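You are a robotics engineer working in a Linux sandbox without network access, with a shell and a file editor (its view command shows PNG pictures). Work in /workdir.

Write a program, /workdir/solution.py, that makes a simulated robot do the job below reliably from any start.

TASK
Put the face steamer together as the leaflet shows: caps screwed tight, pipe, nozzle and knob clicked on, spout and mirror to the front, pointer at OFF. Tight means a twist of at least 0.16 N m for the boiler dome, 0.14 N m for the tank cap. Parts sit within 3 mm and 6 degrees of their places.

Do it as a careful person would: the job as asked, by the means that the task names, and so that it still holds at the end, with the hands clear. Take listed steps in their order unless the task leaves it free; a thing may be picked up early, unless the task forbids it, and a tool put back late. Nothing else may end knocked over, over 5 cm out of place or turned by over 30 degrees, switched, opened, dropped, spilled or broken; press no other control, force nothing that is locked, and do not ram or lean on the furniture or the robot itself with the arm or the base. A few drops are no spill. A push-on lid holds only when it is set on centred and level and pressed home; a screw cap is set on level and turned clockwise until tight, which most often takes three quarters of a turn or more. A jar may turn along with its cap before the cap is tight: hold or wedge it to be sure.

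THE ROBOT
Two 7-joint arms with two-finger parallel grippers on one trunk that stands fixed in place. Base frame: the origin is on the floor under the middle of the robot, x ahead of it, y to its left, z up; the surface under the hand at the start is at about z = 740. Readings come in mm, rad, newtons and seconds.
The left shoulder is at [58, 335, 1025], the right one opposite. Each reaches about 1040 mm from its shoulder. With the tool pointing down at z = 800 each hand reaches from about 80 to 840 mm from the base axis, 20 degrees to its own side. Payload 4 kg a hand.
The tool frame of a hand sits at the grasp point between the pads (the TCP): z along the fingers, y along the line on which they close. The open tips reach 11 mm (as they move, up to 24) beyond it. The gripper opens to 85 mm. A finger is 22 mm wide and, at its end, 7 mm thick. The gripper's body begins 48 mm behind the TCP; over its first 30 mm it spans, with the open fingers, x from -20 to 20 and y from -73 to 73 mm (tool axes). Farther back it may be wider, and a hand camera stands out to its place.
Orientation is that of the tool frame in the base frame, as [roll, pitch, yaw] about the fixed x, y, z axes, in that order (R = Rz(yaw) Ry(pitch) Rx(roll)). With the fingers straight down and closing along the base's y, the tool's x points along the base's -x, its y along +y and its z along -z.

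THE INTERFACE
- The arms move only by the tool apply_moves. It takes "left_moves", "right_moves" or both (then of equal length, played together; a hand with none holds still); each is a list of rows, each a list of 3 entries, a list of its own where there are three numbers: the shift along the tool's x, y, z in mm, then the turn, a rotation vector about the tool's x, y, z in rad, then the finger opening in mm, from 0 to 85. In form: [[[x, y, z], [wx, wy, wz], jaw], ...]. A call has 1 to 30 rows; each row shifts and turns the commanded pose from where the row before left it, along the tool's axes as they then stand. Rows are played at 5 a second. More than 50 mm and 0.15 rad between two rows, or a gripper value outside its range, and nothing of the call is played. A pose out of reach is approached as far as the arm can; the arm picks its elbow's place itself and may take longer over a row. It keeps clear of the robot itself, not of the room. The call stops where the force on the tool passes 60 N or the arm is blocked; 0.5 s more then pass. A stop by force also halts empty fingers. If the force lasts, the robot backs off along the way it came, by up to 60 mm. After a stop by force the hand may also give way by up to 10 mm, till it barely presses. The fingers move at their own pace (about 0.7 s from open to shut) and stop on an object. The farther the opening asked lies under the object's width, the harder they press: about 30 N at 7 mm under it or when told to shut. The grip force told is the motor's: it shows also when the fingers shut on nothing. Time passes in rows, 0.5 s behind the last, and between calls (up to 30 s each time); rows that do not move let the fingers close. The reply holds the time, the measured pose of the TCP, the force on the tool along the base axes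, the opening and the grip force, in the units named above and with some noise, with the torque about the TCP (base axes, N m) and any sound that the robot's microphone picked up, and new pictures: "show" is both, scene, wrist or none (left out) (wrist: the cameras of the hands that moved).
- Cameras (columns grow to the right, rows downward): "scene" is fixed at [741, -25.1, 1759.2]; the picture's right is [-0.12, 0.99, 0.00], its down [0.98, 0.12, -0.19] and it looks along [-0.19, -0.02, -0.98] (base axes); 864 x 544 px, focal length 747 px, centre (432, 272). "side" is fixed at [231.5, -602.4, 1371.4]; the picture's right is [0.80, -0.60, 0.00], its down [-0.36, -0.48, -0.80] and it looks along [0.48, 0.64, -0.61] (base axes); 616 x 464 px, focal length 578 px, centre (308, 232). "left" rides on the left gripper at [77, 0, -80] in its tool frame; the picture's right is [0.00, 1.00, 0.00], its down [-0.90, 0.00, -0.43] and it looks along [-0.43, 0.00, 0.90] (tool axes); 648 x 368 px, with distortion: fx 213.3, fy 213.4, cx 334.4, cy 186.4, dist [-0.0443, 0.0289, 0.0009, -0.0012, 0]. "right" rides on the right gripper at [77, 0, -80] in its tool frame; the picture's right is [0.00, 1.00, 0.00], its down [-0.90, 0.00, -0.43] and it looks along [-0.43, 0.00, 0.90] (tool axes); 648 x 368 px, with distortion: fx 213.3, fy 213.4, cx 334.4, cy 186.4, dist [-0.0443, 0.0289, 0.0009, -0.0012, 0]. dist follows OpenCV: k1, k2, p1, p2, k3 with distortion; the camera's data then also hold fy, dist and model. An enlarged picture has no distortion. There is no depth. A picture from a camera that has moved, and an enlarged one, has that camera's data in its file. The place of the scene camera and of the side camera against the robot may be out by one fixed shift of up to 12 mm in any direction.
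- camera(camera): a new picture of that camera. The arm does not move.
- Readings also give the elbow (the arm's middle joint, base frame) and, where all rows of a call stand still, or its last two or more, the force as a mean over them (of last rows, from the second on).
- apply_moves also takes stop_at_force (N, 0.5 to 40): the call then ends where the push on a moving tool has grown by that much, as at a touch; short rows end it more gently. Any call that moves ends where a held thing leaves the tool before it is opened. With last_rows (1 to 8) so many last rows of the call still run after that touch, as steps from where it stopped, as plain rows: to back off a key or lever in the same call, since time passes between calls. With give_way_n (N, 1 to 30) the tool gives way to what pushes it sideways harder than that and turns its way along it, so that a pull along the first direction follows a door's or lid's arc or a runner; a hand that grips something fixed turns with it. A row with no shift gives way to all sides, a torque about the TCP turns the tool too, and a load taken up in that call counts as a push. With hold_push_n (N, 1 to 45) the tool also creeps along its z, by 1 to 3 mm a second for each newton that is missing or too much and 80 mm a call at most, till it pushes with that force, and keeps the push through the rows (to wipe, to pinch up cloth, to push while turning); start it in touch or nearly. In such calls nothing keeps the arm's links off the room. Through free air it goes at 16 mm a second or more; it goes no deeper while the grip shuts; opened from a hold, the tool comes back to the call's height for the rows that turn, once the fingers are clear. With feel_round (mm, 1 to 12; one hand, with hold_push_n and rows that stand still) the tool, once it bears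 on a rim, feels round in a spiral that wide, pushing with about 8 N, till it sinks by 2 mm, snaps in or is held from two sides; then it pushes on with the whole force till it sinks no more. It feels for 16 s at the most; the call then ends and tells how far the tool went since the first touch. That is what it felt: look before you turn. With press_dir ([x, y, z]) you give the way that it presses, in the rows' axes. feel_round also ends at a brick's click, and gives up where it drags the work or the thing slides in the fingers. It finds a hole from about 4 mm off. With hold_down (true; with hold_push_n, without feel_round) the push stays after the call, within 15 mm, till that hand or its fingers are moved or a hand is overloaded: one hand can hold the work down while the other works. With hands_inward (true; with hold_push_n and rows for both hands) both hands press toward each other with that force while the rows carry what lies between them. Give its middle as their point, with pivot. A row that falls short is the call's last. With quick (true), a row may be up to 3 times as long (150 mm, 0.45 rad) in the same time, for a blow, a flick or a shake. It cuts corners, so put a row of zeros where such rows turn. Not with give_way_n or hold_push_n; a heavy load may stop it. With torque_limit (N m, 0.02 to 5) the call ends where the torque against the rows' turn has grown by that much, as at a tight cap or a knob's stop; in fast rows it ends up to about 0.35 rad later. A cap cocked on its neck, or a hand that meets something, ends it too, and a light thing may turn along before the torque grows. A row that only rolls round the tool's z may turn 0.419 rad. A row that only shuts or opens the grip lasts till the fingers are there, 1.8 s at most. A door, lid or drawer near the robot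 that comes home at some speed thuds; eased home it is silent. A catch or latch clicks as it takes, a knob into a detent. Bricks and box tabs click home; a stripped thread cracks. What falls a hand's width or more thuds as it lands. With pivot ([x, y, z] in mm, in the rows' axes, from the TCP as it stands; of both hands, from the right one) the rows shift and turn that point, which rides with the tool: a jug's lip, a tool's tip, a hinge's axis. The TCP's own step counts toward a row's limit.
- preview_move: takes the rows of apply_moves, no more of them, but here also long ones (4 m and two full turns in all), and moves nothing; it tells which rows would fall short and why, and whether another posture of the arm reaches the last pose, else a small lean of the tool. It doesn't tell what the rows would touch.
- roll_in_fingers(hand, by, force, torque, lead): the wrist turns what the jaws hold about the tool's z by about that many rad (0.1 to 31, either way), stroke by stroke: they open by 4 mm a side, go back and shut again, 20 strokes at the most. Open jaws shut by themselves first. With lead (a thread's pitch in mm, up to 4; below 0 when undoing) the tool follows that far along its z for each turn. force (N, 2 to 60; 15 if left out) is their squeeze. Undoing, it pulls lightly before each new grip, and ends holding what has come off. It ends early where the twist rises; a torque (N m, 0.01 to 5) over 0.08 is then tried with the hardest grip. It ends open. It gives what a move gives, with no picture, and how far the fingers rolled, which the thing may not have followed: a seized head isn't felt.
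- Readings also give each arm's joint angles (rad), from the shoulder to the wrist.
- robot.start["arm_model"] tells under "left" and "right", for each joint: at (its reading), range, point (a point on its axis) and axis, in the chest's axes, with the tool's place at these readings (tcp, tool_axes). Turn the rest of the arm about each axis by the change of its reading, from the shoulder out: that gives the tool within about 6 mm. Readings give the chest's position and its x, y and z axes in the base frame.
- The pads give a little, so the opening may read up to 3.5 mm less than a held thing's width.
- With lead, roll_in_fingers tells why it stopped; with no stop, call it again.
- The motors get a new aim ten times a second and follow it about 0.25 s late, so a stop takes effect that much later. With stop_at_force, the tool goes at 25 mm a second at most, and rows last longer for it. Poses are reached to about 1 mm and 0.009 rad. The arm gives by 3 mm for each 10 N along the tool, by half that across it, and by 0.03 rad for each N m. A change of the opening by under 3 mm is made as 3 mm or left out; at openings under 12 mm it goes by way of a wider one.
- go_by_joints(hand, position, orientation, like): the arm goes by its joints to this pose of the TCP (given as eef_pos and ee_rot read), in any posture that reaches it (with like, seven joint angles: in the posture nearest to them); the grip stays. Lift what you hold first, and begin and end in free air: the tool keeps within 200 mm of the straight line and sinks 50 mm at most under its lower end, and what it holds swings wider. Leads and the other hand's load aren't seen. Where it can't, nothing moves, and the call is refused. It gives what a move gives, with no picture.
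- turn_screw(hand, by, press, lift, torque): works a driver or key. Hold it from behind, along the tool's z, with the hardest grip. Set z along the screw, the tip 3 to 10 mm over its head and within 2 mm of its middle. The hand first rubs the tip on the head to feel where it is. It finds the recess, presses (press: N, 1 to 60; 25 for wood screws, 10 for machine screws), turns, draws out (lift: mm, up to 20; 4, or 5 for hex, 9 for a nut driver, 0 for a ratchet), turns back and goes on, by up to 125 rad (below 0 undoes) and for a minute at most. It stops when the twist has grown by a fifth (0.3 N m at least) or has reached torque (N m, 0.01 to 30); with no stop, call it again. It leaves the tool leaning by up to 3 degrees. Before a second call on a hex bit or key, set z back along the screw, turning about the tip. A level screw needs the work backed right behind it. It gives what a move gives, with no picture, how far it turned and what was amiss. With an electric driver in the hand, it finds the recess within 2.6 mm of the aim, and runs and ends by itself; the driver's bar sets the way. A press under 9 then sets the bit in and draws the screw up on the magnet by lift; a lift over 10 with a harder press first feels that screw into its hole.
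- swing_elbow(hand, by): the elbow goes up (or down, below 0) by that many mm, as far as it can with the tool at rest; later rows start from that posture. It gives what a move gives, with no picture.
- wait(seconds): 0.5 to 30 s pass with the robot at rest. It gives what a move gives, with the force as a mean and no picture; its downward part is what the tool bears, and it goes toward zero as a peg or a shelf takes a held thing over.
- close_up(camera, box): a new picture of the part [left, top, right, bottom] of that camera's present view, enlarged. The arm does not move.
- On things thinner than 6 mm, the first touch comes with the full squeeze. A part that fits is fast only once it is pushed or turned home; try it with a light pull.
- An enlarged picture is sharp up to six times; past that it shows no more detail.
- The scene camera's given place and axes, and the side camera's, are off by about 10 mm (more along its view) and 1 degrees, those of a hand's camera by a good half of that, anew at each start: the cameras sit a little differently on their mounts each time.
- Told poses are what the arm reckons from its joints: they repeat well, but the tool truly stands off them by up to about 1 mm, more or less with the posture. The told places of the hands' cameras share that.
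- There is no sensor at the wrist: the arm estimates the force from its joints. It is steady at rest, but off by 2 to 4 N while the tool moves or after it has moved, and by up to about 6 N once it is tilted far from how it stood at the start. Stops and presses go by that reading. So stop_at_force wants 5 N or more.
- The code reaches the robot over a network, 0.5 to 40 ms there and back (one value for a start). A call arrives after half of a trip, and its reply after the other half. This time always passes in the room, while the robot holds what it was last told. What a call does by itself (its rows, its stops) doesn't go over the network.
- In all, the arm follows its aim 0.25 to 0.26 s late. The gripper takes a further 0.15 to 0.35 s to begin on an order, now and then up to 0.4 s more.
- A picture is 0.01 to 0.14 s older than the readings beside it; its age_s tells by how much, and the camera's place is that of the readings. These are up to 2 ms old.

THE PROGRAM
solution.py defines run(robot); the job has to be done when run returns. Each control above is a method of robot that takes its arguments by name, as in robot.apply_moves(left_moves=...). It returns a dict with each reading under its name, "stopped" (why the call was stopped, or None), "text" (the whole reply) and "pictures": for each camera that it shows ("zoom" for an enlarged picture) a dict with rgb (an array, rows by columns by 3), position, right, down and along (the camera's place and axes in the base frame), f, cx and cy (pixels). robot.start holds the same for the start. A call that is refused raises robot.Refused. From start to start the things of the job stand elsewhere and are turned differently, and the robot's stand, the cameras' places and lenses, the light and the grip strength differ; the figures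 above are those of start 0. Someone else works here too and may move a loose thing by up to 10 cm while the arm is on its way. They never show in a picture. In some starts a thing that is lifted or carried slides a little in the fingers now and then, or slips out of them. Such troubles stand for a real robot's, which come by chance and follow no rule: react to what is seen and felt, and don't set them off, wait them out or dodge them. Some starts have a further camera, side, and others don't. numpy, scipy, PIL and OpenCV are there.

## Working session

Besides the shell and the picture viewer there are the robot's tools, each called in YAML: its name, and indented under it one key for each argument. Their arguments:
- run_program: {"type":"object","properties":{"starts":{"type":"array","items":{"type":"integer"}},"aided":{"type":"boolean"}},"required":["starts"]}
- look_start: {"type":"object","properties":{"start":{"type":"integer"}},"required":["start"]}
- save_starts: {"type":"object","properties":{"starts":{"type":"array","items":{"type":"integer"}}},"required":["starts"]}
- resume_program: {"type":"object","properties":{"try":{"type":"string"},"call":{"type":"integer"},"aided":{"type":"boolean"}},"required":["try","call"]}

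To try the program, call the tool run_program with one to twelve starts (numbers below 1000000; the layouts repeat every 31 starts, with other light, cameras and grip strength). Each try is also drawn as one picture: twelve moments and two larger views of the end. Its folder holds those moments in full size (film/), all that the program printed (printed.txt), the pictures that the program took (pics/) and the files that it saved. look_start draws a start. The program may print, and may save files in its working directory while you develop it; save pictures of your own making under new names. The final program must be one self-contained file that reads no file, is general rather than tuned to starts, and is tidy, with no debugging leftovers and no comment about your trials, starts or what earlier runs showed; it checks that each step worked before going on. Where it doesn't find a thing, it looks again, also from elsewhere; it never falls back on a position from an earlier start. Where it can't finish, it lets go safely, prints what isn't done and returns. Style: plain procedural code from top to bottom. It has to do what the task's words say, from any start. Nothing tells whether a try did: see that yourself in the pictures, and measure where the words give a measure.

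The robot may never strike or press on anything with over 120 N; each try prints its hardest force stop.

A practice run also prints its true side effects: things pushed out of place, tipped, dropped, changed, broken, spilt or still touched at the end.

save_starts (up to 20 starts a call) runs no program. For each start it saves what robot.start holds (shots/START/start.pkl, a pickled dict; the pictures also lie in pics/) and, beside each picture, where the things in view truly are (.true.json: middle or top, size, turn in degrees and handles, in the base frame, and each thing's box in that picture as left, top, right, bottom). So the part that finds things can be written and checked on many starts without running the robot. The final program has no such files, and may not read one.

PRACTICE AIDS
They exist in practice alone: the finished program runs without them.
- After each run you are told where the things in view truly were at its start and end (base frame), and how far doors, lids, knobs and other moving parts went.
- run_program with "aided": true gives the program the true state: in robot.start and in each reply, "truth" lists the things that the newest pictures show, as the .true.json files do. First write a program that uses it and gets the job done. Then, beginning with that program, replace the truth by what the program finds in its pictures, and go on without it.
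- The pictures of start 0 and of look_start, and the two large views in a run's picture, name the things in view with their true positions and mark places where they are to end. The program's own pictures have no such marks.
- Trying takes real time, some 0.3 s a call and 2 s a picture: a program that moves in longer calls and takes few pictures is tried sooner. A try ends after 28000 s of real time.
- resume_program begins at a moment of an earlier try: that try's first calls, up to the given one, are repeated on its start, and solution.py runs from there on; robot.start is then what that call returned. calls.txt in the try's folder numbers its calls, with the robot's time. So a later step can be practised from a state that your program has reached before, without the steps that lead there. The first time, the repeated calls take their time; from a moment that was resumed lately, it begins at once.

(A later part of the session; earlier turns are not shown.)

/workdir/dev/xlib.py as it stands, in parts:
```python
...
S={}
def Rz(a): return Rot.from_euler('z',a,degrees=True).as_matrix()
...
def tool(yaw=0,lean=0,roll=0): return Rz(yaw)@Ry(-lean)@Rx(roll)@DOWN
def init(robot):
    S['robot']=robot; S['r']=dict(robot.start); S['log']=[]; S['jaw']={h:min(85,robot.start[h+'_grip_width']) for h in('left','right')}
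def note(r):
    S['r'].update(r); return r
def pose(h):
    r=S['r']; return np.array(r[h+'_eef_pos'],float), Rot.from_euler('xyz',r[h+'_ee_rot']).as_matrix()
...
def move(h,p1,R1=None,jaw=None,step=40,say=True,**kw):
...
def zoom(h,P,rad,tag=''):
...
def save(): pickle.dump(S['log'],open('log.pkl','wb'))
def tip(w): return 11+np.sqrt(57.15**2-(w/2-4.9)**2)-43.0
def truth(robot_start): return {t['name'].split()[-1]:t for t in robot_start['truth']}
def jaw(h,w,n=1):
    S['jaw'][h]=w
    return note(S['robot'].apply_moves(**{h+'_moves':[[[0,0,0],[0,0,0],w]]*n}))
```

View /workdir/dev/t1.png

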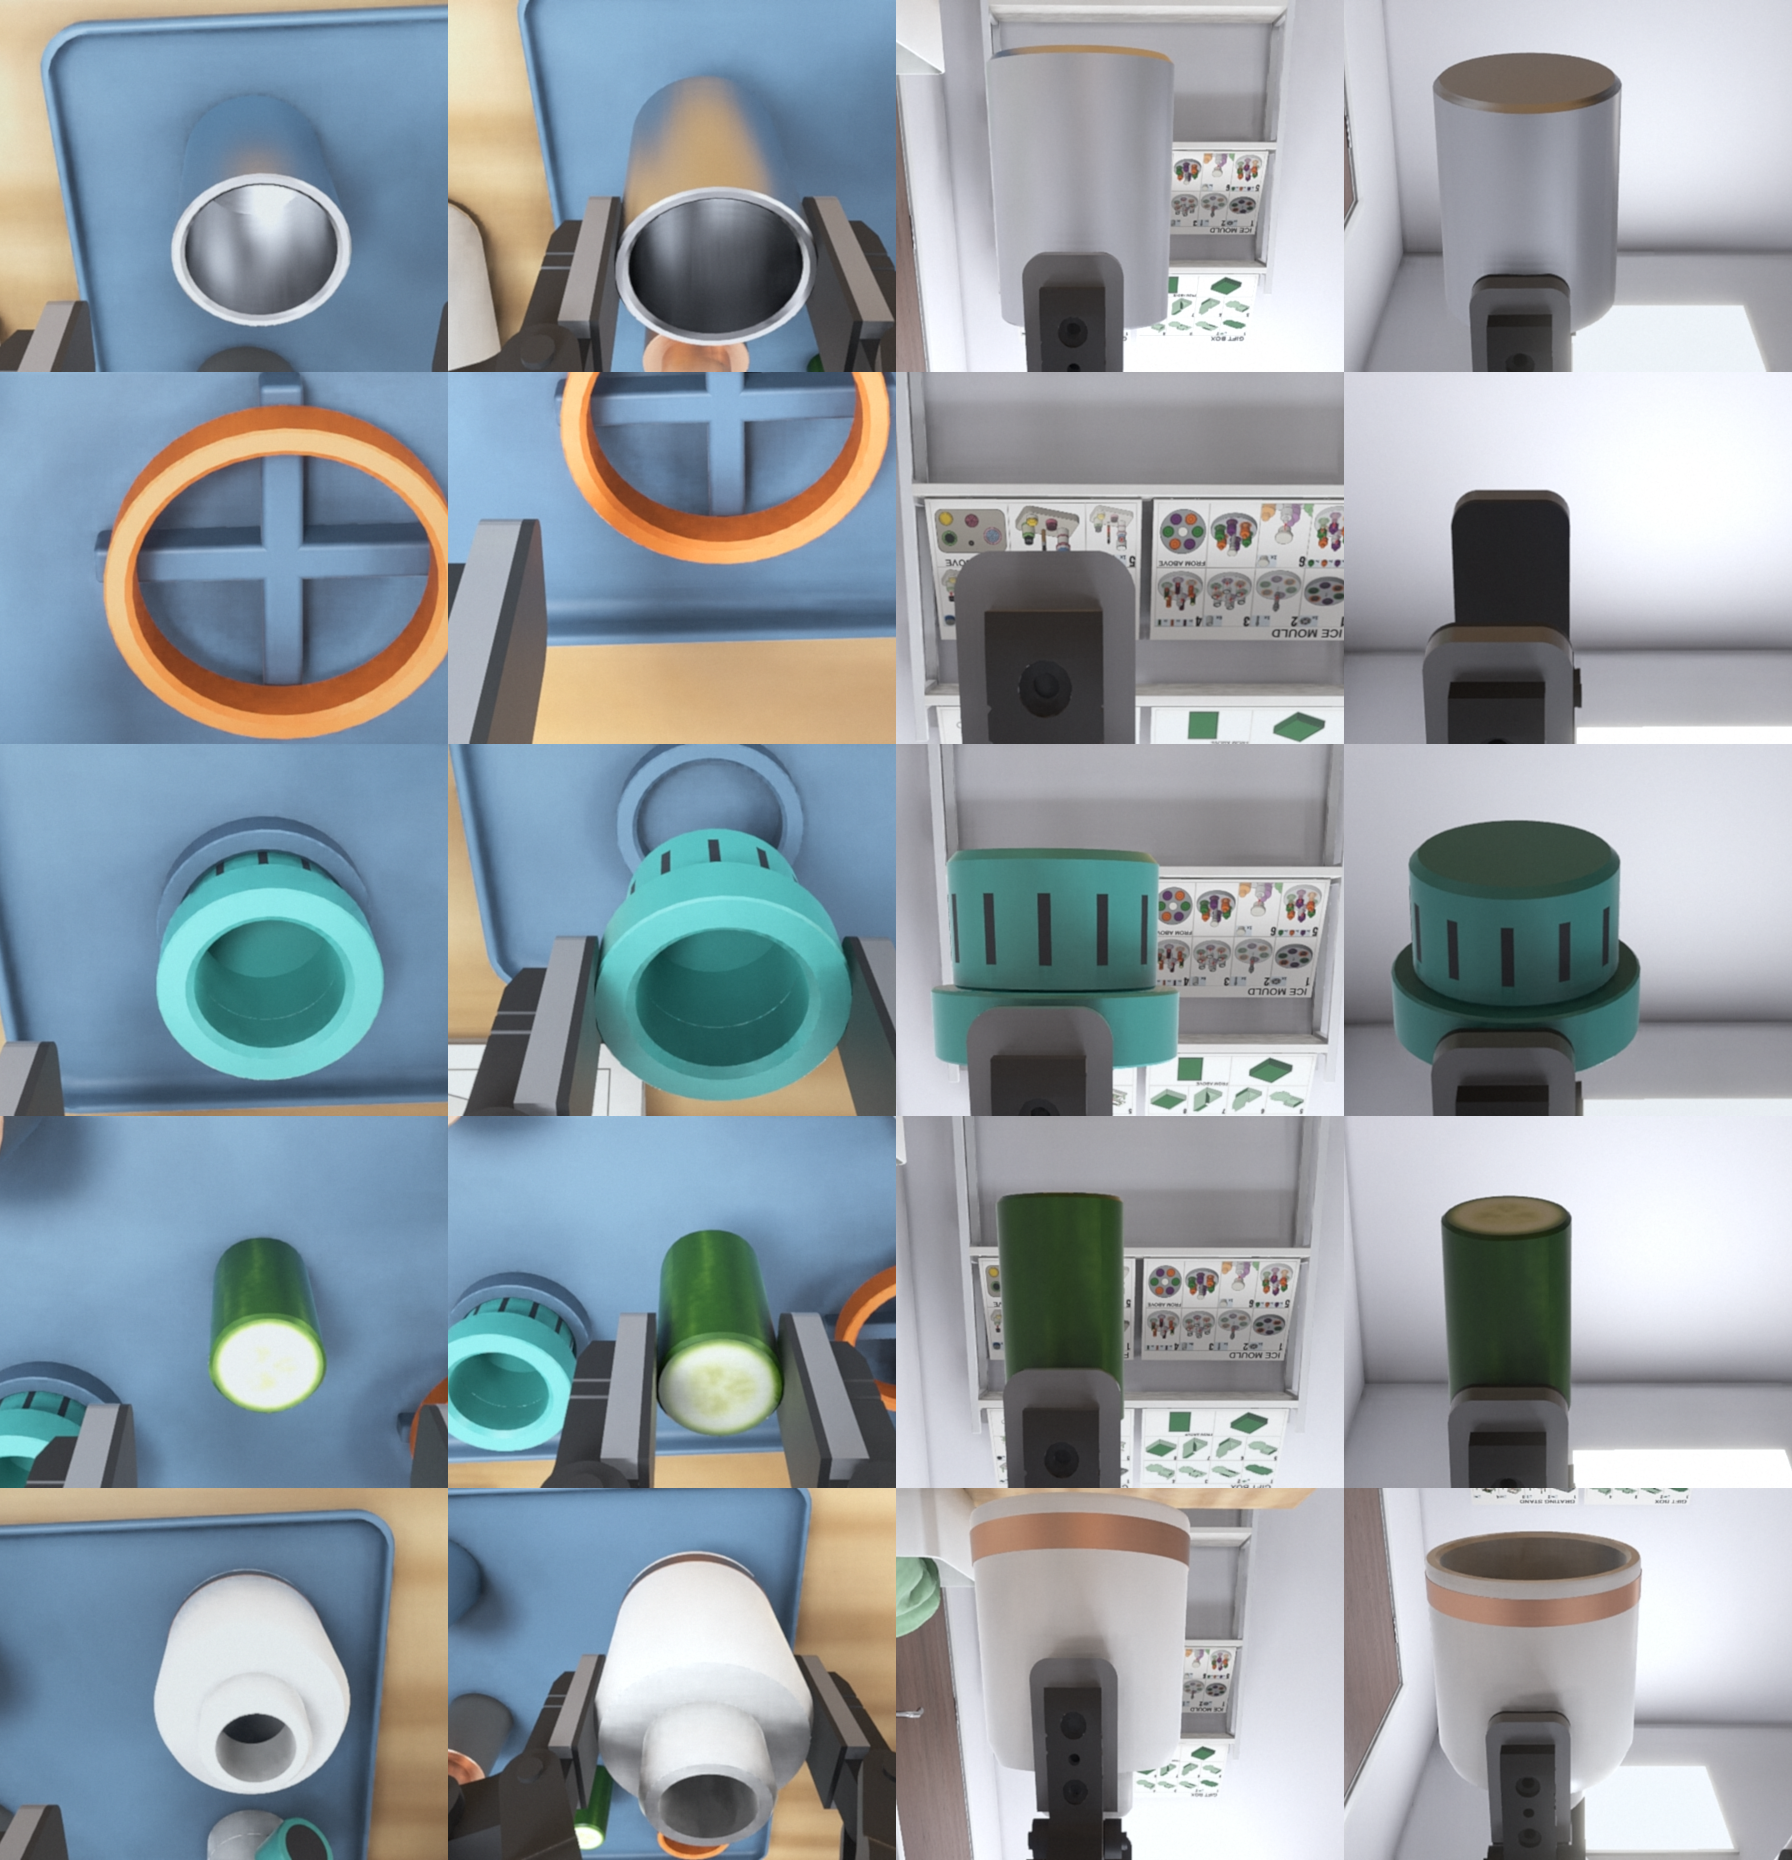

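View /workdir/dev/t2.png

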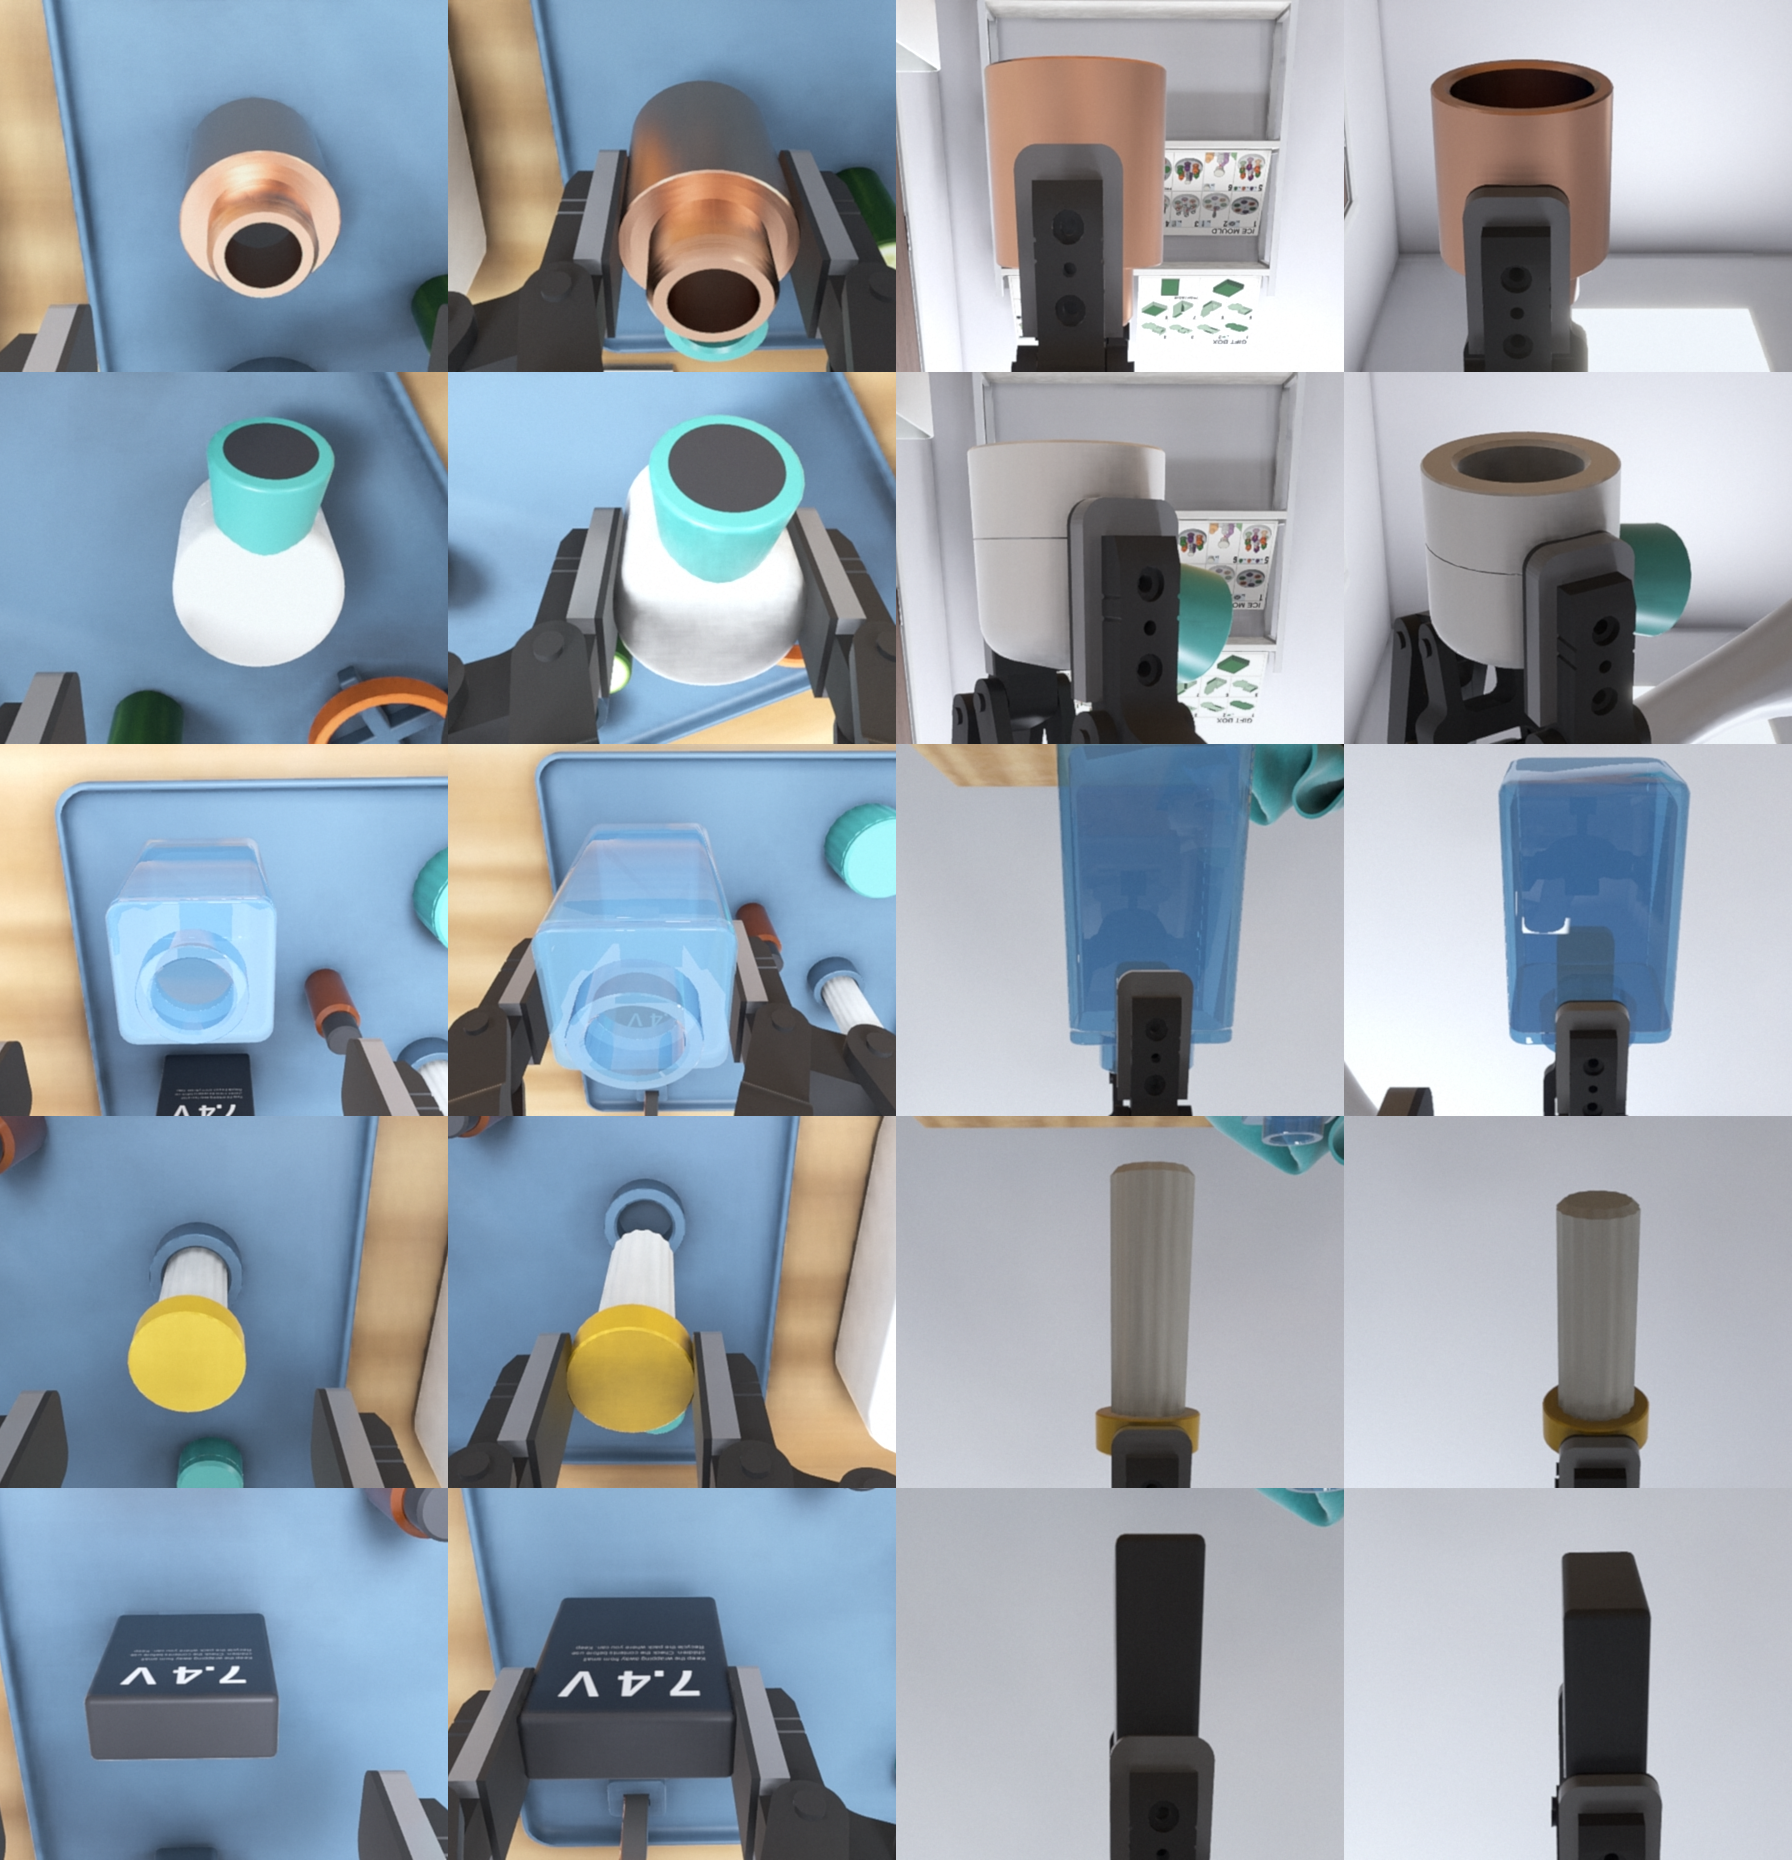

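View /workdir/dev/t3.png

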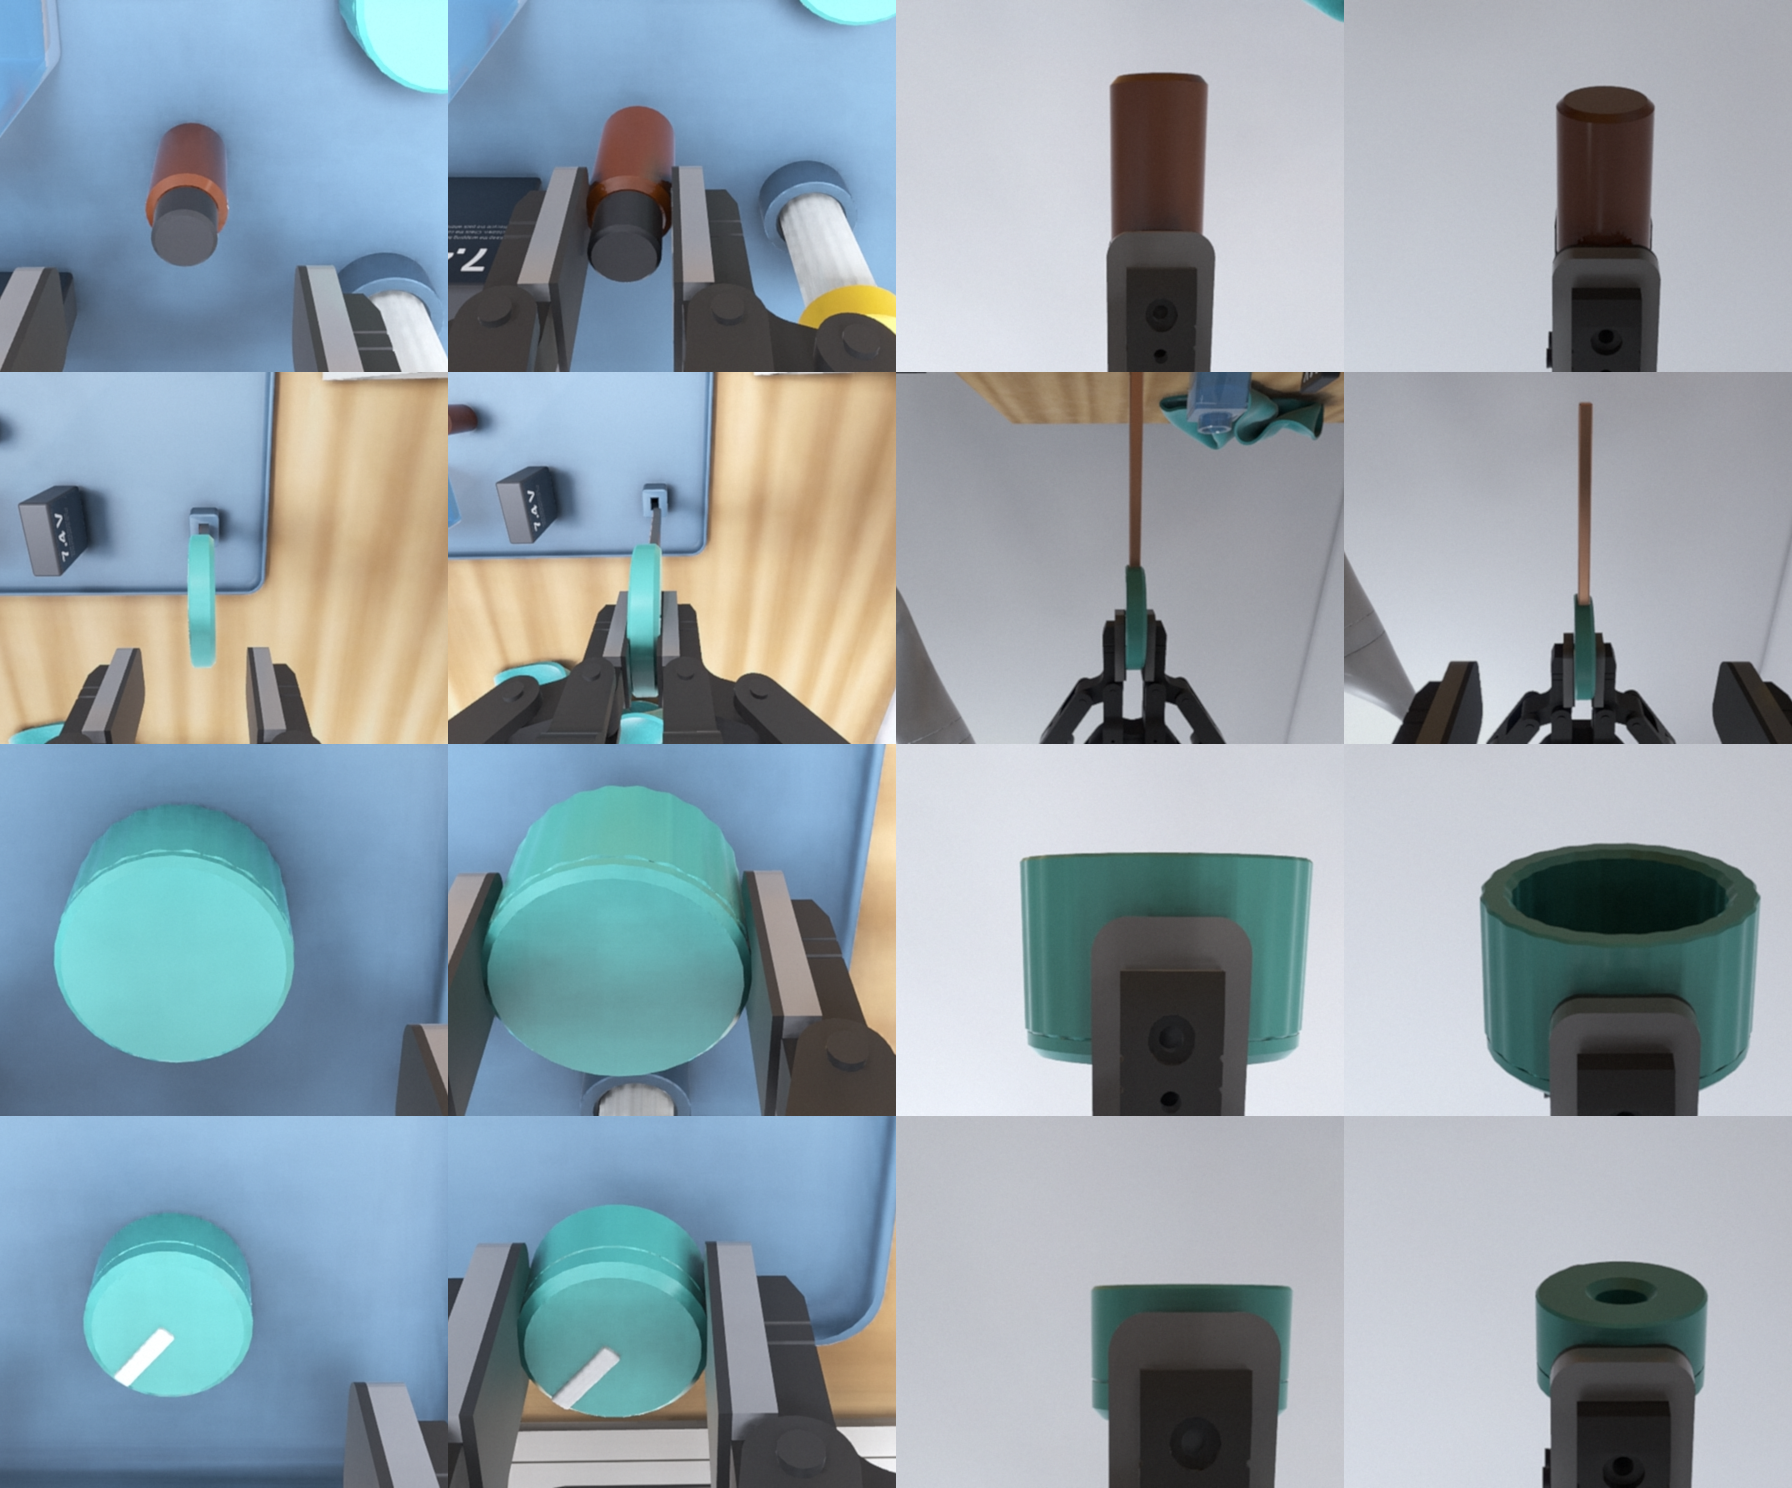

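```bash
cd /workdir; cat >> dev/xlib.py <<'E'
def short(h):
    r=S['r']; p,R=pose(h)
    extra=[l for l in r['text'].split('\n') if not l.startswith(('left_','right_','chest','time'))]
    return f"p={p} F={r[h+'_wrist_force']} T={r[h+'_wrist_torque']} w={r[h+'_grip_width']} gf={r[h+'_grip_force']} q7={r[h+'_joint angles'][6]} {extra}"
# name: hand, width, grip depth, seat xy, entry z, squeeze, pick yaw, place yaw
PLAN={'tank':('right',52,40,(55,22),792,7,0,0),'cup':('left',42,16,(-52,15),804,7,0,0),
'cartridge':('right',31,9.5,(55,22),862,7,0,0),'ring':('left',51,8.5,(-52,15),826,6,0,0),
'basket':('left',42,10,(-52,15),826,7,0,0),'chunk':('left',24,10,(-52,15),837,2,0,0),
'cap':('right',45,20,(55,22),873,7,0,0),'dome':('left',60,45,(-52,15),850,7,60,60),
'knob':('right',28,14,(-58,-50),804,10,25,-25),'vial':('right',20,21,(0,-46),792,7,0,0),'pack':('right',46,20,(60,-46),792,7,0,0),
'pipe':('left',40,38,(-52,15),872,10,0,0),'head':('left',42,40,(-52,15),912,10,-25,7),'mirror':('right',10,35,(2,60),792,7,-90,-90)}
def pick(name,T):
    h,w,depth,xy,ze,sq,y0,y1=PLAN[name]
    t=T[name]; c=np.array(t['centre']); top=t['foot_top_z'][1]; foot=t['foot_top_z'][0]
    yaw=t['yaw']+90+y0 if name in('tank','pack','mirror') else y0
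    if name=='head': c=c+Rz(t['yaw'])@[0,10,0]
    R=tool(yaw); z=top-depth+tip(w); print('==',name)
    move(h,[c[0],c[1],980],R,jaw=min(85,w+24),say=False)
    move(h,[c[0],c[1],z+30],R,say=False); move(h,[c[0],c[1],z],R,step=15,say=False)
    jaw(h,w-sq); p,R=pose(h); print(' grip',short(h))
    held=R.T@(np.array([c[0],c[1],foot])-p)
    move(h,[c[0],c[1],z+40],R,step=15,say=False)
    move(h,[c[0],c[1],max(940,ze+30+z-foot)],R,say=False)
    return held
def hover(name,held,off=(0,0)):
    h,w,depth,xy,ze,sq,y0,y1=PLAN[name]
    R=tool(y1-1); P=np.array([641.2,15.5,0])+Rz(-91)@[xy[0],xy[1],ze]+[off[0],off[1],0]
    q=P-R@held
    move(h,[q[0],q[1],pose(h)[0][2]],R,say=False); move(h,q+[0,0,8],R,say=False); move(h,q+[0,0,6],R,say=False)
    zoom(h,P,55,name+' over')
    return P,R
def foot(h,held): p,R=pose(h); return np.round(p+R@held,1)
def leave(name):
    h,w=PLAN[name][:2]; jaw(h,min(85,w+14)); p,R=pose(h)
    move(h,p+[0,0,60],R,say=False); zoom(h,p-[0,0,25],50,name+' left')
    move(h,[p[0],p[1],max(p[2]+60,960)],R,say=False); move(h,[520,(1 if h=='left' else -1)*260,1000],tool(0),say=False)
E
cat dev/xlib.py > solution.py; cat >> solution.py <<'E'
def run(robot):
    init(robot); T=truth(robot.start)
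    move('right',[520,-260,1000],tool(0),say=False)
    for name in ['tank','cup','cartridge','ring','basket','chunk','cap','dome','knob','vial','pack','pipe','head','mirror']:
        h=PLAN[name][0]; held=pick(name,T); P,R=hover(name,held); print(' hover',foot(h,held),short(h))
        p,_=pose(h)
        move(h,p-[0,0,80],R,step=5,say=False,stop_at_force=8); print(' down',foot(h,held),short(h))
        if name in('knob','pipe','head'):
            for F in (15,25):
                p,_=pose(h); move(h,p-[0,0,25],R,step=2,say=False,stop_at_force=F); print(' push',foot(h,held),short(h))
        if name in('cap','dome'):
            zoom(h,P,55,name+' set')
            for k in range(2):
                r=note(robot.roll_in_fingers(hand=h,by=9,force=20,torque=0.22,lead=3)); print(' roll',foot(h,held),short(h))
        leave(name)
    for l in S['log']: l['r']={}
    save()
E
```

```text
(no output)
```

run_program:
  starts: [0]
  aided: true

```text
start 0: the program ran to its end; ended at 386 s after 237 calls; force stops 0; side effects: none; picture: runs/007_start0/film.png
truly, at the start (base frame, mm): steamer housing middle [642.0, 15.0, 772.0], turned -91.0 degrees; boiler cup middle [521.0, 212.0, 772.0], turned -88.0 degrees; sealing ring middle [711.0, 345.0, 755.0], turned -88.0 degrees; herb basket middle [716.0, 220.0, 759.0], turned -88.0 degrees; cucumber chunk middle [668.0, 278.0, 764.0], turned -88.0 degrees; water tank middle [520.0, -301.0, 790.0], turned -91.0 degrees; filter cartridge middle [622.0, -182.0, 779.0], turned -91.0 degrees; battery pack middle [620.0, -302.0, 772.0], turned -91.0 degrees; scent vial middle [571.0, -242.0, 768.0], turned -91.0 degrees; stem mirror middle [717.0, -309.0, 821.0], turned -91.0 degrees; boiler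 dome middle [521.0, 337.0, 783.0], turned -88.0 degrees; steam pipe middle [616.0, 211.0, 771.0], turned -88.0 degrees; nozzle head middle [617.0, 347.0, 769.0], turned -123.0 degrees; tank cap middle [522.0, -181.0, 758.0], turned -91.0 degrees; timer knob middle [717.0, -179.0, 753.0], turned -41.0 degrees; blue boiler tray middle [618.0, 276.0, 746.0], turned -88.0 degrees
truly, at the end (base frame, mm): steamer housing middle [641.0, 15.0, 772.0], turned -91.0 degrees; boiler cup middle [657.0, 67.0, 794.0], turned -89.0 degrees; sealing ring middle [711.0, 343.0, 755.0], turned -87.0 degrees; herb basket middle [657.0, 67.0, 817.0], turned -89.0 degrees; cucumber chunk middle [657.0, 66.0, 826.0], turned -88.0 degrees; water tank middle [662.0, -54.0, 815.0], turned -91.0 degrees; filter cartridge middle [733.0, -56.0, 753.0], turned -18.0 degrees; battery pack middle [594.0, -43.0, 794.0], turned -91.0 degrees; scent vial middle [595.0, 17.0, 796.0], turned -93.0 degrees; stem mirror middle [664.0, 26.0, 835.0], turned -78.0 degrees; boiler dome middle [658.0, 67.0, 832.0], turned 102.0 degrees; steam pipe middle [658.0, 67.0, 883.0], turned -86.0 degrees; nozzle head middle [648.0, 68.0, 921.0], turned -93.0 degrees; tank cap middle [681.0, 26.0, 814.0], turned 8.0 degrees; timer knob middle [593.0, 75.0, 801.0], turned -95.0 degrees; blue tank tray middle [616.0, -242.0, 752.0], turned -91.0 degrees
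t joints allow a turn about the tool's z of: [0.524, -6.109]", "stopped in row 8 (left hand): the force on the tool changed by as much as was asked; the commanded pose now lies on the row's line, as far along as the tool got"]
 push [659.2  67.3 843.6] p=[658.8  67.1 881.7] F=[-1.5, -0.4, 15.0] T=[0.51, 0.02, 0.18] w=39.6 gf=25.9 q7=2.522 ["left joints allow a turn about the tool's z of: [0.698, -6.109]"]
== head
 grip p=[624.9 342.1 776.7] F=[0.5, -0.4, 1.2] T=[0.11, 0.14, 0.14] w=41.6 gf=26.7 q7=2.906 ["left joints allow a turn about the tool's z of: [0.175, -6.283]"]
 hover [656.7  67.1 917.9] p=[656.3  67.5 950.6] F=[0.6, 0.2, 0.9] T=[0.0, 0.03, 0.19] w=41.6 gf=26.7 q7=2.316 ["left joints allow a turn about the tool's z of: [0.698, -5.585]"]
 down [657.5  67.3 902.1] p=[657.1  67.7 934.8] F=[-0.6, 0.3, 0.2] T=[-0.22, -0.06, -0.03] w=41.6 gf=27.0 q7=2.295 ["left joints allow a turn about the tool's z of: [0.698, -5.76]", "stopped in row 6 (left hand): the force on the tool changed by as much as was asked; the commanded pose now lies on the row's line, as far along as the tool got"]
 push [657.5  66.6 900.7] p=[656.9  67.  933.4] F=[0.5, 0.6, 2.7] T=[-0.02, -0.09, -0.03] w=41.6 gf=27.1 q7=2.29 ["left joints allow a turn about the tool's z of: [0.698, -5.76]", "stopped in row 9 (left hand): the force on the tool changed by as much as was asked; the commanded pose now lies on the row's line, as far along as the tool got"]
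 push [658.4  67.2 890.1] p=[657.5  67.4 922.8] F=[-1.0, 2.7, 19.9] T=[0.13, 0.06, 0.24] w=41.2 gf=26.4 q7=2.279 ["left joints allow a turn about the tool's z of: [0.873, -5.76]", 'heard: snap, snap']
== mirror
 grip p=[ 716.5 -309.2  888.2] F=[-0.8, -0.8, 0.3] T=[0.18, -0.21, 0.11] w=10.0 gf=25.3 q7=1.143 ["right joints allow a turn about the tool's z of: [4.538, -1.92]"]
 hover [704.1 -60.1 814.5] p=[701.8 -60.3 958.7] F=[-2.0, -0.7, 0.2] T=[0.12, -0.41, 0.11] w=10.0 gf=25.7 q7=1.138 ['right hand out of reach, approached as far as the arm can: row 1 (row 1: joint 4 at its end (1 is at the shoulder); short by 18.0 mm and 0.0 rad)', "right joints allow a turn about the tool's z of: [4.189, -1.92]"]
 down [704.2 -60.2 792.1] p=[701.4 -60.6 936.3] F=[-0.5, -1.0, 0.6] T=[0.08, -0.16, 0.1] w=10.0 gf=25.5 q7=1.009 ["right joints allow a turn about the tool's z of: [4.014, -1.92]", "stopped in row 8 (right hand): the force on the tool changed by as much as was asked; the commanded pose now lies on the row's line, as far along as the tool got"]
```

```bash
cd /workdir; cat runs/007_start0/printed.txt | cut -c1-420
```

```text
== tank
 grip p=[ 520.3 -300.7  817.6] F=[-0.1, -0.3, 1.2] T=[0.21, -0.1, 0.05] w=52.0 gf=26.3 q7=2.63 ["right joints allow a turn about the tool's z of: [6.283, -0.873]"]
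 hover [662.  -39.8 797.9] p=[662.7 -39.9 871.5] F=[-0.4, 0.6, -2.1] T=[-0.13, -0.11, 0.01] w=52.0 gf=26.7 q7=2.492 ["right joints allow a turn about the tool's z of: [5.934, -0.698]"]
 down [662.5 -39.2 796. ] p=[663.1 -39.4 869.6] F=[-1.1, -0.7, -0.4] T=[0.08, -0.29, -0.05] w=52.0 gf=26.2 q7=2.492 ["right joints allow a turn about the tool's z of: [5.934, -0.698]", "stopped in row 3 (right hand): the force on the tool changed by as much as was asked; the commanded pose now lies on the row's line, as far along as the tool got"]
== cup
 grip p=[520.8 212.7 807.1] F=[0.2, 1.1, 3.0] T=[0.03, -0.04, -0.01] w=42.0 gf=26.5 q7=2.457 ["left joints allow a turn about the tool's z of: [1.047, -6.283]"]
 hover [657.   67.1 808.7] p=[657.4  67.3 871.8] F=[0.2, -1.3, 1.1] T=[0.16, 0.05, 0.02] w=42.0 gf=25.9 q7=2.527 ["left joints allow a turn about the tool's z of: [0.524, -6.109]"]
 down [657.5  67.3 766.1] p=[657.7  67.4 829.2] F=[0.0, -1.0, 1.7] T=[0.3, -0.18, 0.12] w=42.0 gf=25.8 q7=2.517 ["left joints allow a turn about the tool's z of: [0.698, -6.109]", "stopped in row 11 (left hand): the force on the tool changed by as much as was asked; the commanded pose now lies on the row's line, as far along as the tool got"]
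== cartridge
 grip p=[ 623.4 -181.   830.3] F=[-1.3, -0.1, -0.2] T=[-0.01, -0.33, 0.0] w=31.2 gf=23.4 q7=2.576 ["right joints allow a turn about the tool's z of: [6.283, -0.698]"]
 hover [662.4 -39.1 868.6] p=[663.7 -37.5 954.9] F=[-1.2, 0.2, -0.7] T=[-0.05, -0.3, 0.11] w=30.4 gf=22.9 q7=2.543 ["right joints allow a turn about the tool's z of: [5.76, -0.524]"]
 down [663.  -38.3 839.8] p=[663.7 -37.2 926.1] F=[-1.1, 0.8, -0.1] T=[-0.02, -0.31, 0.02] w=30.4 gf=23.0 q7=2.517 ["right joints allow a turn about the tool's z of: [5.934, -0.524]", "stopped in row 9 (right hand): the force on the tool changed by as much as was asked; the commanded pose now lies on the row's line, as far along as the tool got"]
== ring
 grip p=[710.7 345.1 773.1] F=[0.2, 0.3, 1.0] T=[-0.03, 0.08, 0.07] w=45.6 gf=1.1 q7=2.911 ["left joints allow a turn about the tool's z of: [0.175, -6.283]"]
 hover [658.2  66.2 832.7] p=[657.9  66.3 854.8] F=[0.5, -0.2, 0.3] T=[-0.14, 0.04, -0.01] w=45.2 gf=0.1 q7=2.529 ["left joints allow a turn about the tool's z of: [0.698, -6.109]"]
 down [657.5  66.6 803.4] p=[657.2  66.7 825.5] F=[-0.5, -1.0, 1.6] T=[0.23, 0.05, 0.07] w=45.2 gf=0.5 q7=2.515 ["left joints allow a turn about the tool's z of: [0.698, -6.109]", "stopped in row 8 (left hand): the force on the tool changed by as much as was asked; the commanded pose now lies on the row's line, as far along as the tool got"]
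== basket
 grip p=[715.7 219.9 787.6] F=[-0.3, -0.6, 0.0] T=[0.14, -0.16, -0.05] w=42.0 gf=22.9 q7=2.758 ["left joints allow a turn about the tool's z of: [0.349, -6.283]"]
 hover [656.7  66.8 832.5] p=[656.7  66.6 876.1] F=[-0.7, 0.3, 1.1] T=[-0.07, -0.07, 0.12] w=42.0 gf=22.6 q7=2.539 ["left joints allow a turn about the tool's z of: [0.524, -6.109]"]
 down [657.2  67.3 801.9] p=[656.8  67.1 845.5] F=[-0.4, -0.3, 1.9] T=[0.13, -0.15, 0.05] w=42.0 gf=23.4 q7=2.529 ["left joints allow a turn about the tool's z of: [0.698, -6.109]", "stopped in row 9 (left hand): the force on the tool changed by as much as was asked; the commanded pose now lies on the row's line, as far along as the tool got"]
== chunk
 grip p=[667.7 278.3 798.7] F=[0.1, 0.7, 1.4] T=[-0.02, 0.12, -0.05] w=24.0 gf=4.7 q7=2.766 ["left joints allow a turn about the tool's z of: [0.524, -6.283]"]
 hover [656.7  66.8 842.8] p=[656.4  67.  897.5] F=[-0.8, -1.2, 0.8] T=[0.3, -0.07, 0.2] w=24.0 gf=5.2 q7=2.543 ["left joints allow a turn about the tool's z of: [0.524, -6.109]"]
 down [657.9  66.3 804.2] p=[657.2  67.1 858.9] F=[-0.2, -1.4, 2.1] T=[0.37, 0.04, -0.06] w=24.0 gf=4.7 q7=2.525 ["left joints allow a turn about the tool's z of: [0.698, -6.109]", "stopped in row 10 (left hand): the force on the tool changed by as much as was asked; the commanded pose now lies on the row's line, as far along as the tool got"]
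== cap
 grip p=[ 522.4 -182.2  775.4] F=[-1.5, -0.1, 0.1] T=[-0.02, -0.26, 0.17] w=44.8 gf=24.1 q7=2.382 ["right joints allow a turn about the tool's z of: [6.283, -1.047]"]
 hover [662.2 -39.7 878.5] p=[662.6 -40.9 909.9] F=[-0.4, -0.5, -0.7] T=[0.12, -0.14, 0.01] w=44.8 gf=23.2 q7=2.512 ["right joints allow a turn about the tool's z of: [5.934, -0.524]"]
 down [662.2 -39.9 847.1] p=[662.6 -41.1 878.5] F=[-0.1, 0.9, 0.3] T=[-0.11, 0.0, 0.02] w=44.8 gf=24.0 q7=2.496 ["right joints allow a turn about the tool's z of: [5.934, -0.698]", "stopped in row 9 (right hand): the force on the tool changed by as much as was asked; the commanded pose now lies on the row's line, as far along as the tool got"]
 roll [664.5 -42.8 843.8] p=[663.4 -42.5 875.2] F=[0.0, -0.7, 0.5] T=[0.07, -0.02, 0.11] w=0.0 gf=24.2 q7=0.374 ['fingers rolled: 5.411', 'strokes: 2', 'stopped: the grip shut on nothing']
 roll [664.5 -42.8 843.8] p=[663.4 -42.5 875.2] F=[0.1, -0.8, 0.5] T=[0.08, -0.02, 0.1] w=0.0 gf=23.4 q7=0.374 ['fingers rolled: 0.0', 'strokes: 0', 'stopped: the jaws are shut, and hold nothing']
== dome
 grip p=[521.1 337.3 796.5] F=[0.3, -1.7, 0.8] T=[0.27, -0.05, 0.1] w=59.2 gf=17.7 q7=1.85 ["left joints allow a turn about the tool's z of: [1.92, -6.109]"]
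 hover [657.   67.4 855.4] p=[657.1  67.6 907.9] F=[0.0, 0.1, 0.7] T=[-0.02, 0.0, 0.0] w=58.8 gf=18.1 q7=1.576 ["left joints allow a turn about the tool's z of: [1.571, -5.061]"]
 down [657.2  67.3 814.5] p=[657.4  67.5 867. ] F=[0.7, -0.1, 2.9] T=[0.06, -0.07, -0.03] w=58.8 gf=17.5 q7=1.567 ["left joints allow a turn about the tool's z of: [1.571, -5.061]", "stopped in row 11 (left hand): the force on the tool changed by as much as was asked; the commanded pose now lies on the row's line, as far along as the tool got"]
 roll [657.2  68.1 810.2] p=[657.6  67.8 862.7] F=[0.2, 0.7, 0.5] T=[0.01, -0.08, 0.0] w=73.2 gf=0.1 q7=1.176 ['fingers rolled: 9.006', 'strokes: 4']
 roll [657.3  67.9 810.4] p=[657.7  67.8 862.9] F=[-0.4, -1.1, -0.2] T=[0.19, -0.14, -0.09] w=73.2 gf=0.1 q7=1.388 ['fingers rolled: 0.035', 'strokes: 2', 'stopped: the twist at the wrist rose to the torque asked for']
== knob
 grip p=[ 716.7 -178.8  772.5] F=[-1.7, -1.1, -1.1] T=[0.15, -0.32, -0.04] w=28.0 gf=27.6 q7=2.896 ["right joints allow a turn about the tool's z of: [5.934, -0.175]"]
 hover [592.2  75.1 810.5] p=[592.2  75.6 839. ] F=[-2.1, -0.3, -0.9] T=[0.01, -0.46, -0.11] w=28.0 gf=27.1 q7=1.613 ["right joints allow a turn about the tool's z of: [4.887, -1.396]"]
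 down [591.8  75.  799.8] p=[591.8  75.5 828.3] F=[-1.4, -0.1, -0.9] T=[0.06, -0.32, 0.05] w=28.0 gf=27.0 q7=1.607 ["right joints allow a turn about the tool's z of: [4.887, -1.396]", "stopped in row 4 (right hand): the force on the tool changed by as much as was asked; the commanded pose now lies on the row's line, as far along as the tool got"]
 push [592.6  74.4 793.8] p=[592.6  74.9 822.3] F=[-0.2, -1.0, 1.6] T=[-0.06, -0.05, 0.07] w=28.0 gf=27.0 q7=1.6 ["right joints allow a turn about the tool's z of: [4.887, -1.396]", "stopped in row 10 (right hand): the force on the tool changed by as much as was asked; the commanded pose now lies on the row's line, as far along as the tool got"]
 push [593.   73.9 786.8] p=[593.1  74.4 815.3] F=[-0.4, -0.9, 1.3] T=[0.08, -0.1, 0.1] w=27.6 gf=26.8 q7=1.614 ["right joints allow a turn about the tool's z of: [4.887, -1.396]", 'heard: snap', "stopped in row 13 (right hand): the force on the tool changed by as much as was asked; the commanded pose now lies on the row's line, as far along as the tool got"]
== vial
 grip p=[ 570.5 -242.9  796.1] F=[-1.7, -0.9, -0.7] T=[0.12, -0.28, 0.08] w=20.0 gf=23.2 q7=2.107 ["right joints allow a turn about the tool's z of: [6.283, -0.873]"]
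 hover [595.   17.  797.8] p=[594.8  16.4 849.9] F=[-0.7, -0.5, -0.2] T=[0.17, -0.25, 0.06] w=20.0 gf=23.4 q7=2.032 ["right joints allow a turn about the tool's z of: [5.934, -1.047]"]
 down [595.4  17.2 771.7] p=[595.2  16.6 823.8] F=[-2.2, -0.4, 0.0] T=[0.04, -0.48, 0.09] w=20.0 gf=22.5 q7=2.021 ["right joints allow a turn about the tool's z of: [5.934, -1.047]", "stopped in row 8 (right hand): the force on the tool changed by as much as was asked; the commanded pose now lies on the row's line, as far along as the tool got"]
== pack
 grip p=[ 620.4 -301.9  803.4] F=[-0.3, 0.7, 0.1] T=[0.03, -0.06, 0.03] w=46.0 gf=23.4 q7=2.309 ["right joints allow a turn about the tool's z of: [6.283, -0.698]"]
 hover [594.1 -44.3 797.8] p=[595.  -43.9 857.2] F=[-1.7, 0.4, -1.2] T=[0.0, -0.32, 0.15] w=46.0 gf=23.2 q7=2.028 ["right joints allow a turn about the tool's z of: [6.109, -1.047]"]
 down [594.5 -43.8 766.1] p=[595.3 -43.4 825.5] F=[-1.5, -0.2, 1.7] T=[0.02, -0.23, 0.06] w=46.0 gf=23.5 q7=2.012 ["right joints allow a turn about the tool's z of: [6.109, -1.047]", "stopped in row 9 (right hand): the force on the tool changed by as much as was asked; the commanded pose now lies on the row's line, as far along as the tool got"]
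== pipe
 grip p=[616.1 210.8 782.1] F=[1.2, -0.2, 2.4] T=[0.1, 0.21, 0.02] w=40.0 gf=25.7 q7=2.571 ["left joints allow a turn about the tool's z of: [0.698, -6.283]"]
 hover [657.5  67.  877.9] p=[657.6  66.9 916. ] F=[0.8, -0.9, 0.4] T=[0.19, 0.11, 0.14] w=40.0 gf=26.0 q7=2.545 ["left joints allow a turn about the tool's z of: [0.524, -6.109]"]
 down [657.5  67.6 856.9] p=[657.6  67.4 895. ] F=[-0.3, 0.0, 1.0] T=[0.09, -0.02, 0.16] w=40.0 gf=25.9 q7=2.534 ["left joints allow a turn about the tool's z of: [0.524, -6.109]", "stopped in row 6 (left hand): the force on the tool changed by as much as was asked; the commanded pose now lies on the row's line, as far along as the tool got"]
 push [658.1  67.4 855.9] p=[657.9  67.3 894. ] F=[-0.8, 0.1, 0.5] T=[0.08, -0.12, 0.16] w=40.0 gf=25.9 q7=2.529 ["left joints allow a turn about the tool's z of: [0.524, -6.109]", "stopped in row 8 (left hand): the force on the tool changed by as much as was asked; the commanded pose now lies on the row's line, as far along as the tool got"]
 push [659.2  67.3 843.6] p=[658.8  67.1 881.7] F=[-1.5, -0.4, 15.0] T=[0.51, 0.02, 0.18] w=39.6 gf=25.9 q7=2.522 ["left joints allow a turn about the tool's z of: [0.698, -6.109]"]
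== head
 grip p=[624.9 342.1 776.7] F=[0.5, -0.4, 1.2] T=[0.11, 0.14, 0.14] w=41.6 gf=26.7 q7=2.906 ["left joints allow a turn about the tool's z of: [0.175, -6.283]"]
 hover [656.7  67.1 917.9] p=[656.3  67.5 950.6] F=[0.6, 0.2, 0.9] T=[0.0, 0.03, 0.19] w=41.6 gf=26.7 q7=2.316 ["left joints allow a turn about the tool's z of: [0.698, -5.585]"]
 down [657.5  67.3 902.1] p=[657.1  67.7 934.8] F=[-0.6, 0.3, 0.2] T=[-0.22, -0.06, -0.03] w=41.6 gf=27.0 q7=2.295 ["left joints allow a turn about the tool's z of: [0.698, -5.76]", "stopped in row 6 (left hand): the force on the tool changed by as much as was asked; the commanded pose now lies on the row's line, as far along as the tool got"]
 push [657.5  66.6 900.7] p=[656.9  67.  933.4] F=[0.5, 0.6, 2.7] T=[-0.02, -0.09, -0.03] w=41.6 gf=27.1 q7=2.29 ["left joints allow a turn about the tool's z of: [0.698, -5.76]", "stopped in row 9 (left hand): the force on the tool changed by as much as was asked; the commanded pose now lies on the row's line, as far along as the tool got"]
 push [658.4  67.2 890.1] p=[657.5  67.4 922.8] F=[-1.0, 2.7, 19.9] T=[0.13, 0.06, 0.24] w=41.2 gf=26.4 q7=2.279 ["left joints allow a turn about the tool's z of: [0.873, -5.76]", 'heard: snap, snap']
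== mirror
 grip p=[ 716.5 -309.2  888.2] F=[-0.8, -0.8, 0.3] T=[0.18, -0.21, 0.11] w=10.0 gf=25.3 q7=1.143 ["right joints allow a turn about the tool's z of: [4.538, -1.92]"]
 hover [704.1 -60.1 814.5] p=[701.8 -60.3 958.7] F=[-2.0, -0.7, 0.2] T=[0.12, -0.41, 0.11] w=10.0 gf=25.7 q7=1.138 ['right hand out of reach, approached as far as the arm can: row 1 (row 1: joint 4 at its end (1 is at the shoulder); short by 18.0 mm and 0.0 rad)', "right joints allow a turn about the tool's z of: [4.189, -1.92]"]
 down [704.2 -60.2 792.1] p=[701.4 -60.6 936.3] F=[-0.5, -1.0, 0.6] T=[0.08, -0.16, 0.1] w=10.0 gf=25.5 q7=1.009 ["right joints allow a turn about the tool's z of: [4.014, -1.92]", "stopped in row 8 (right hand): the force on the tool changed by as much as was asked; the commanded pose now lies on the row's line, as far along as the tool got"]
```

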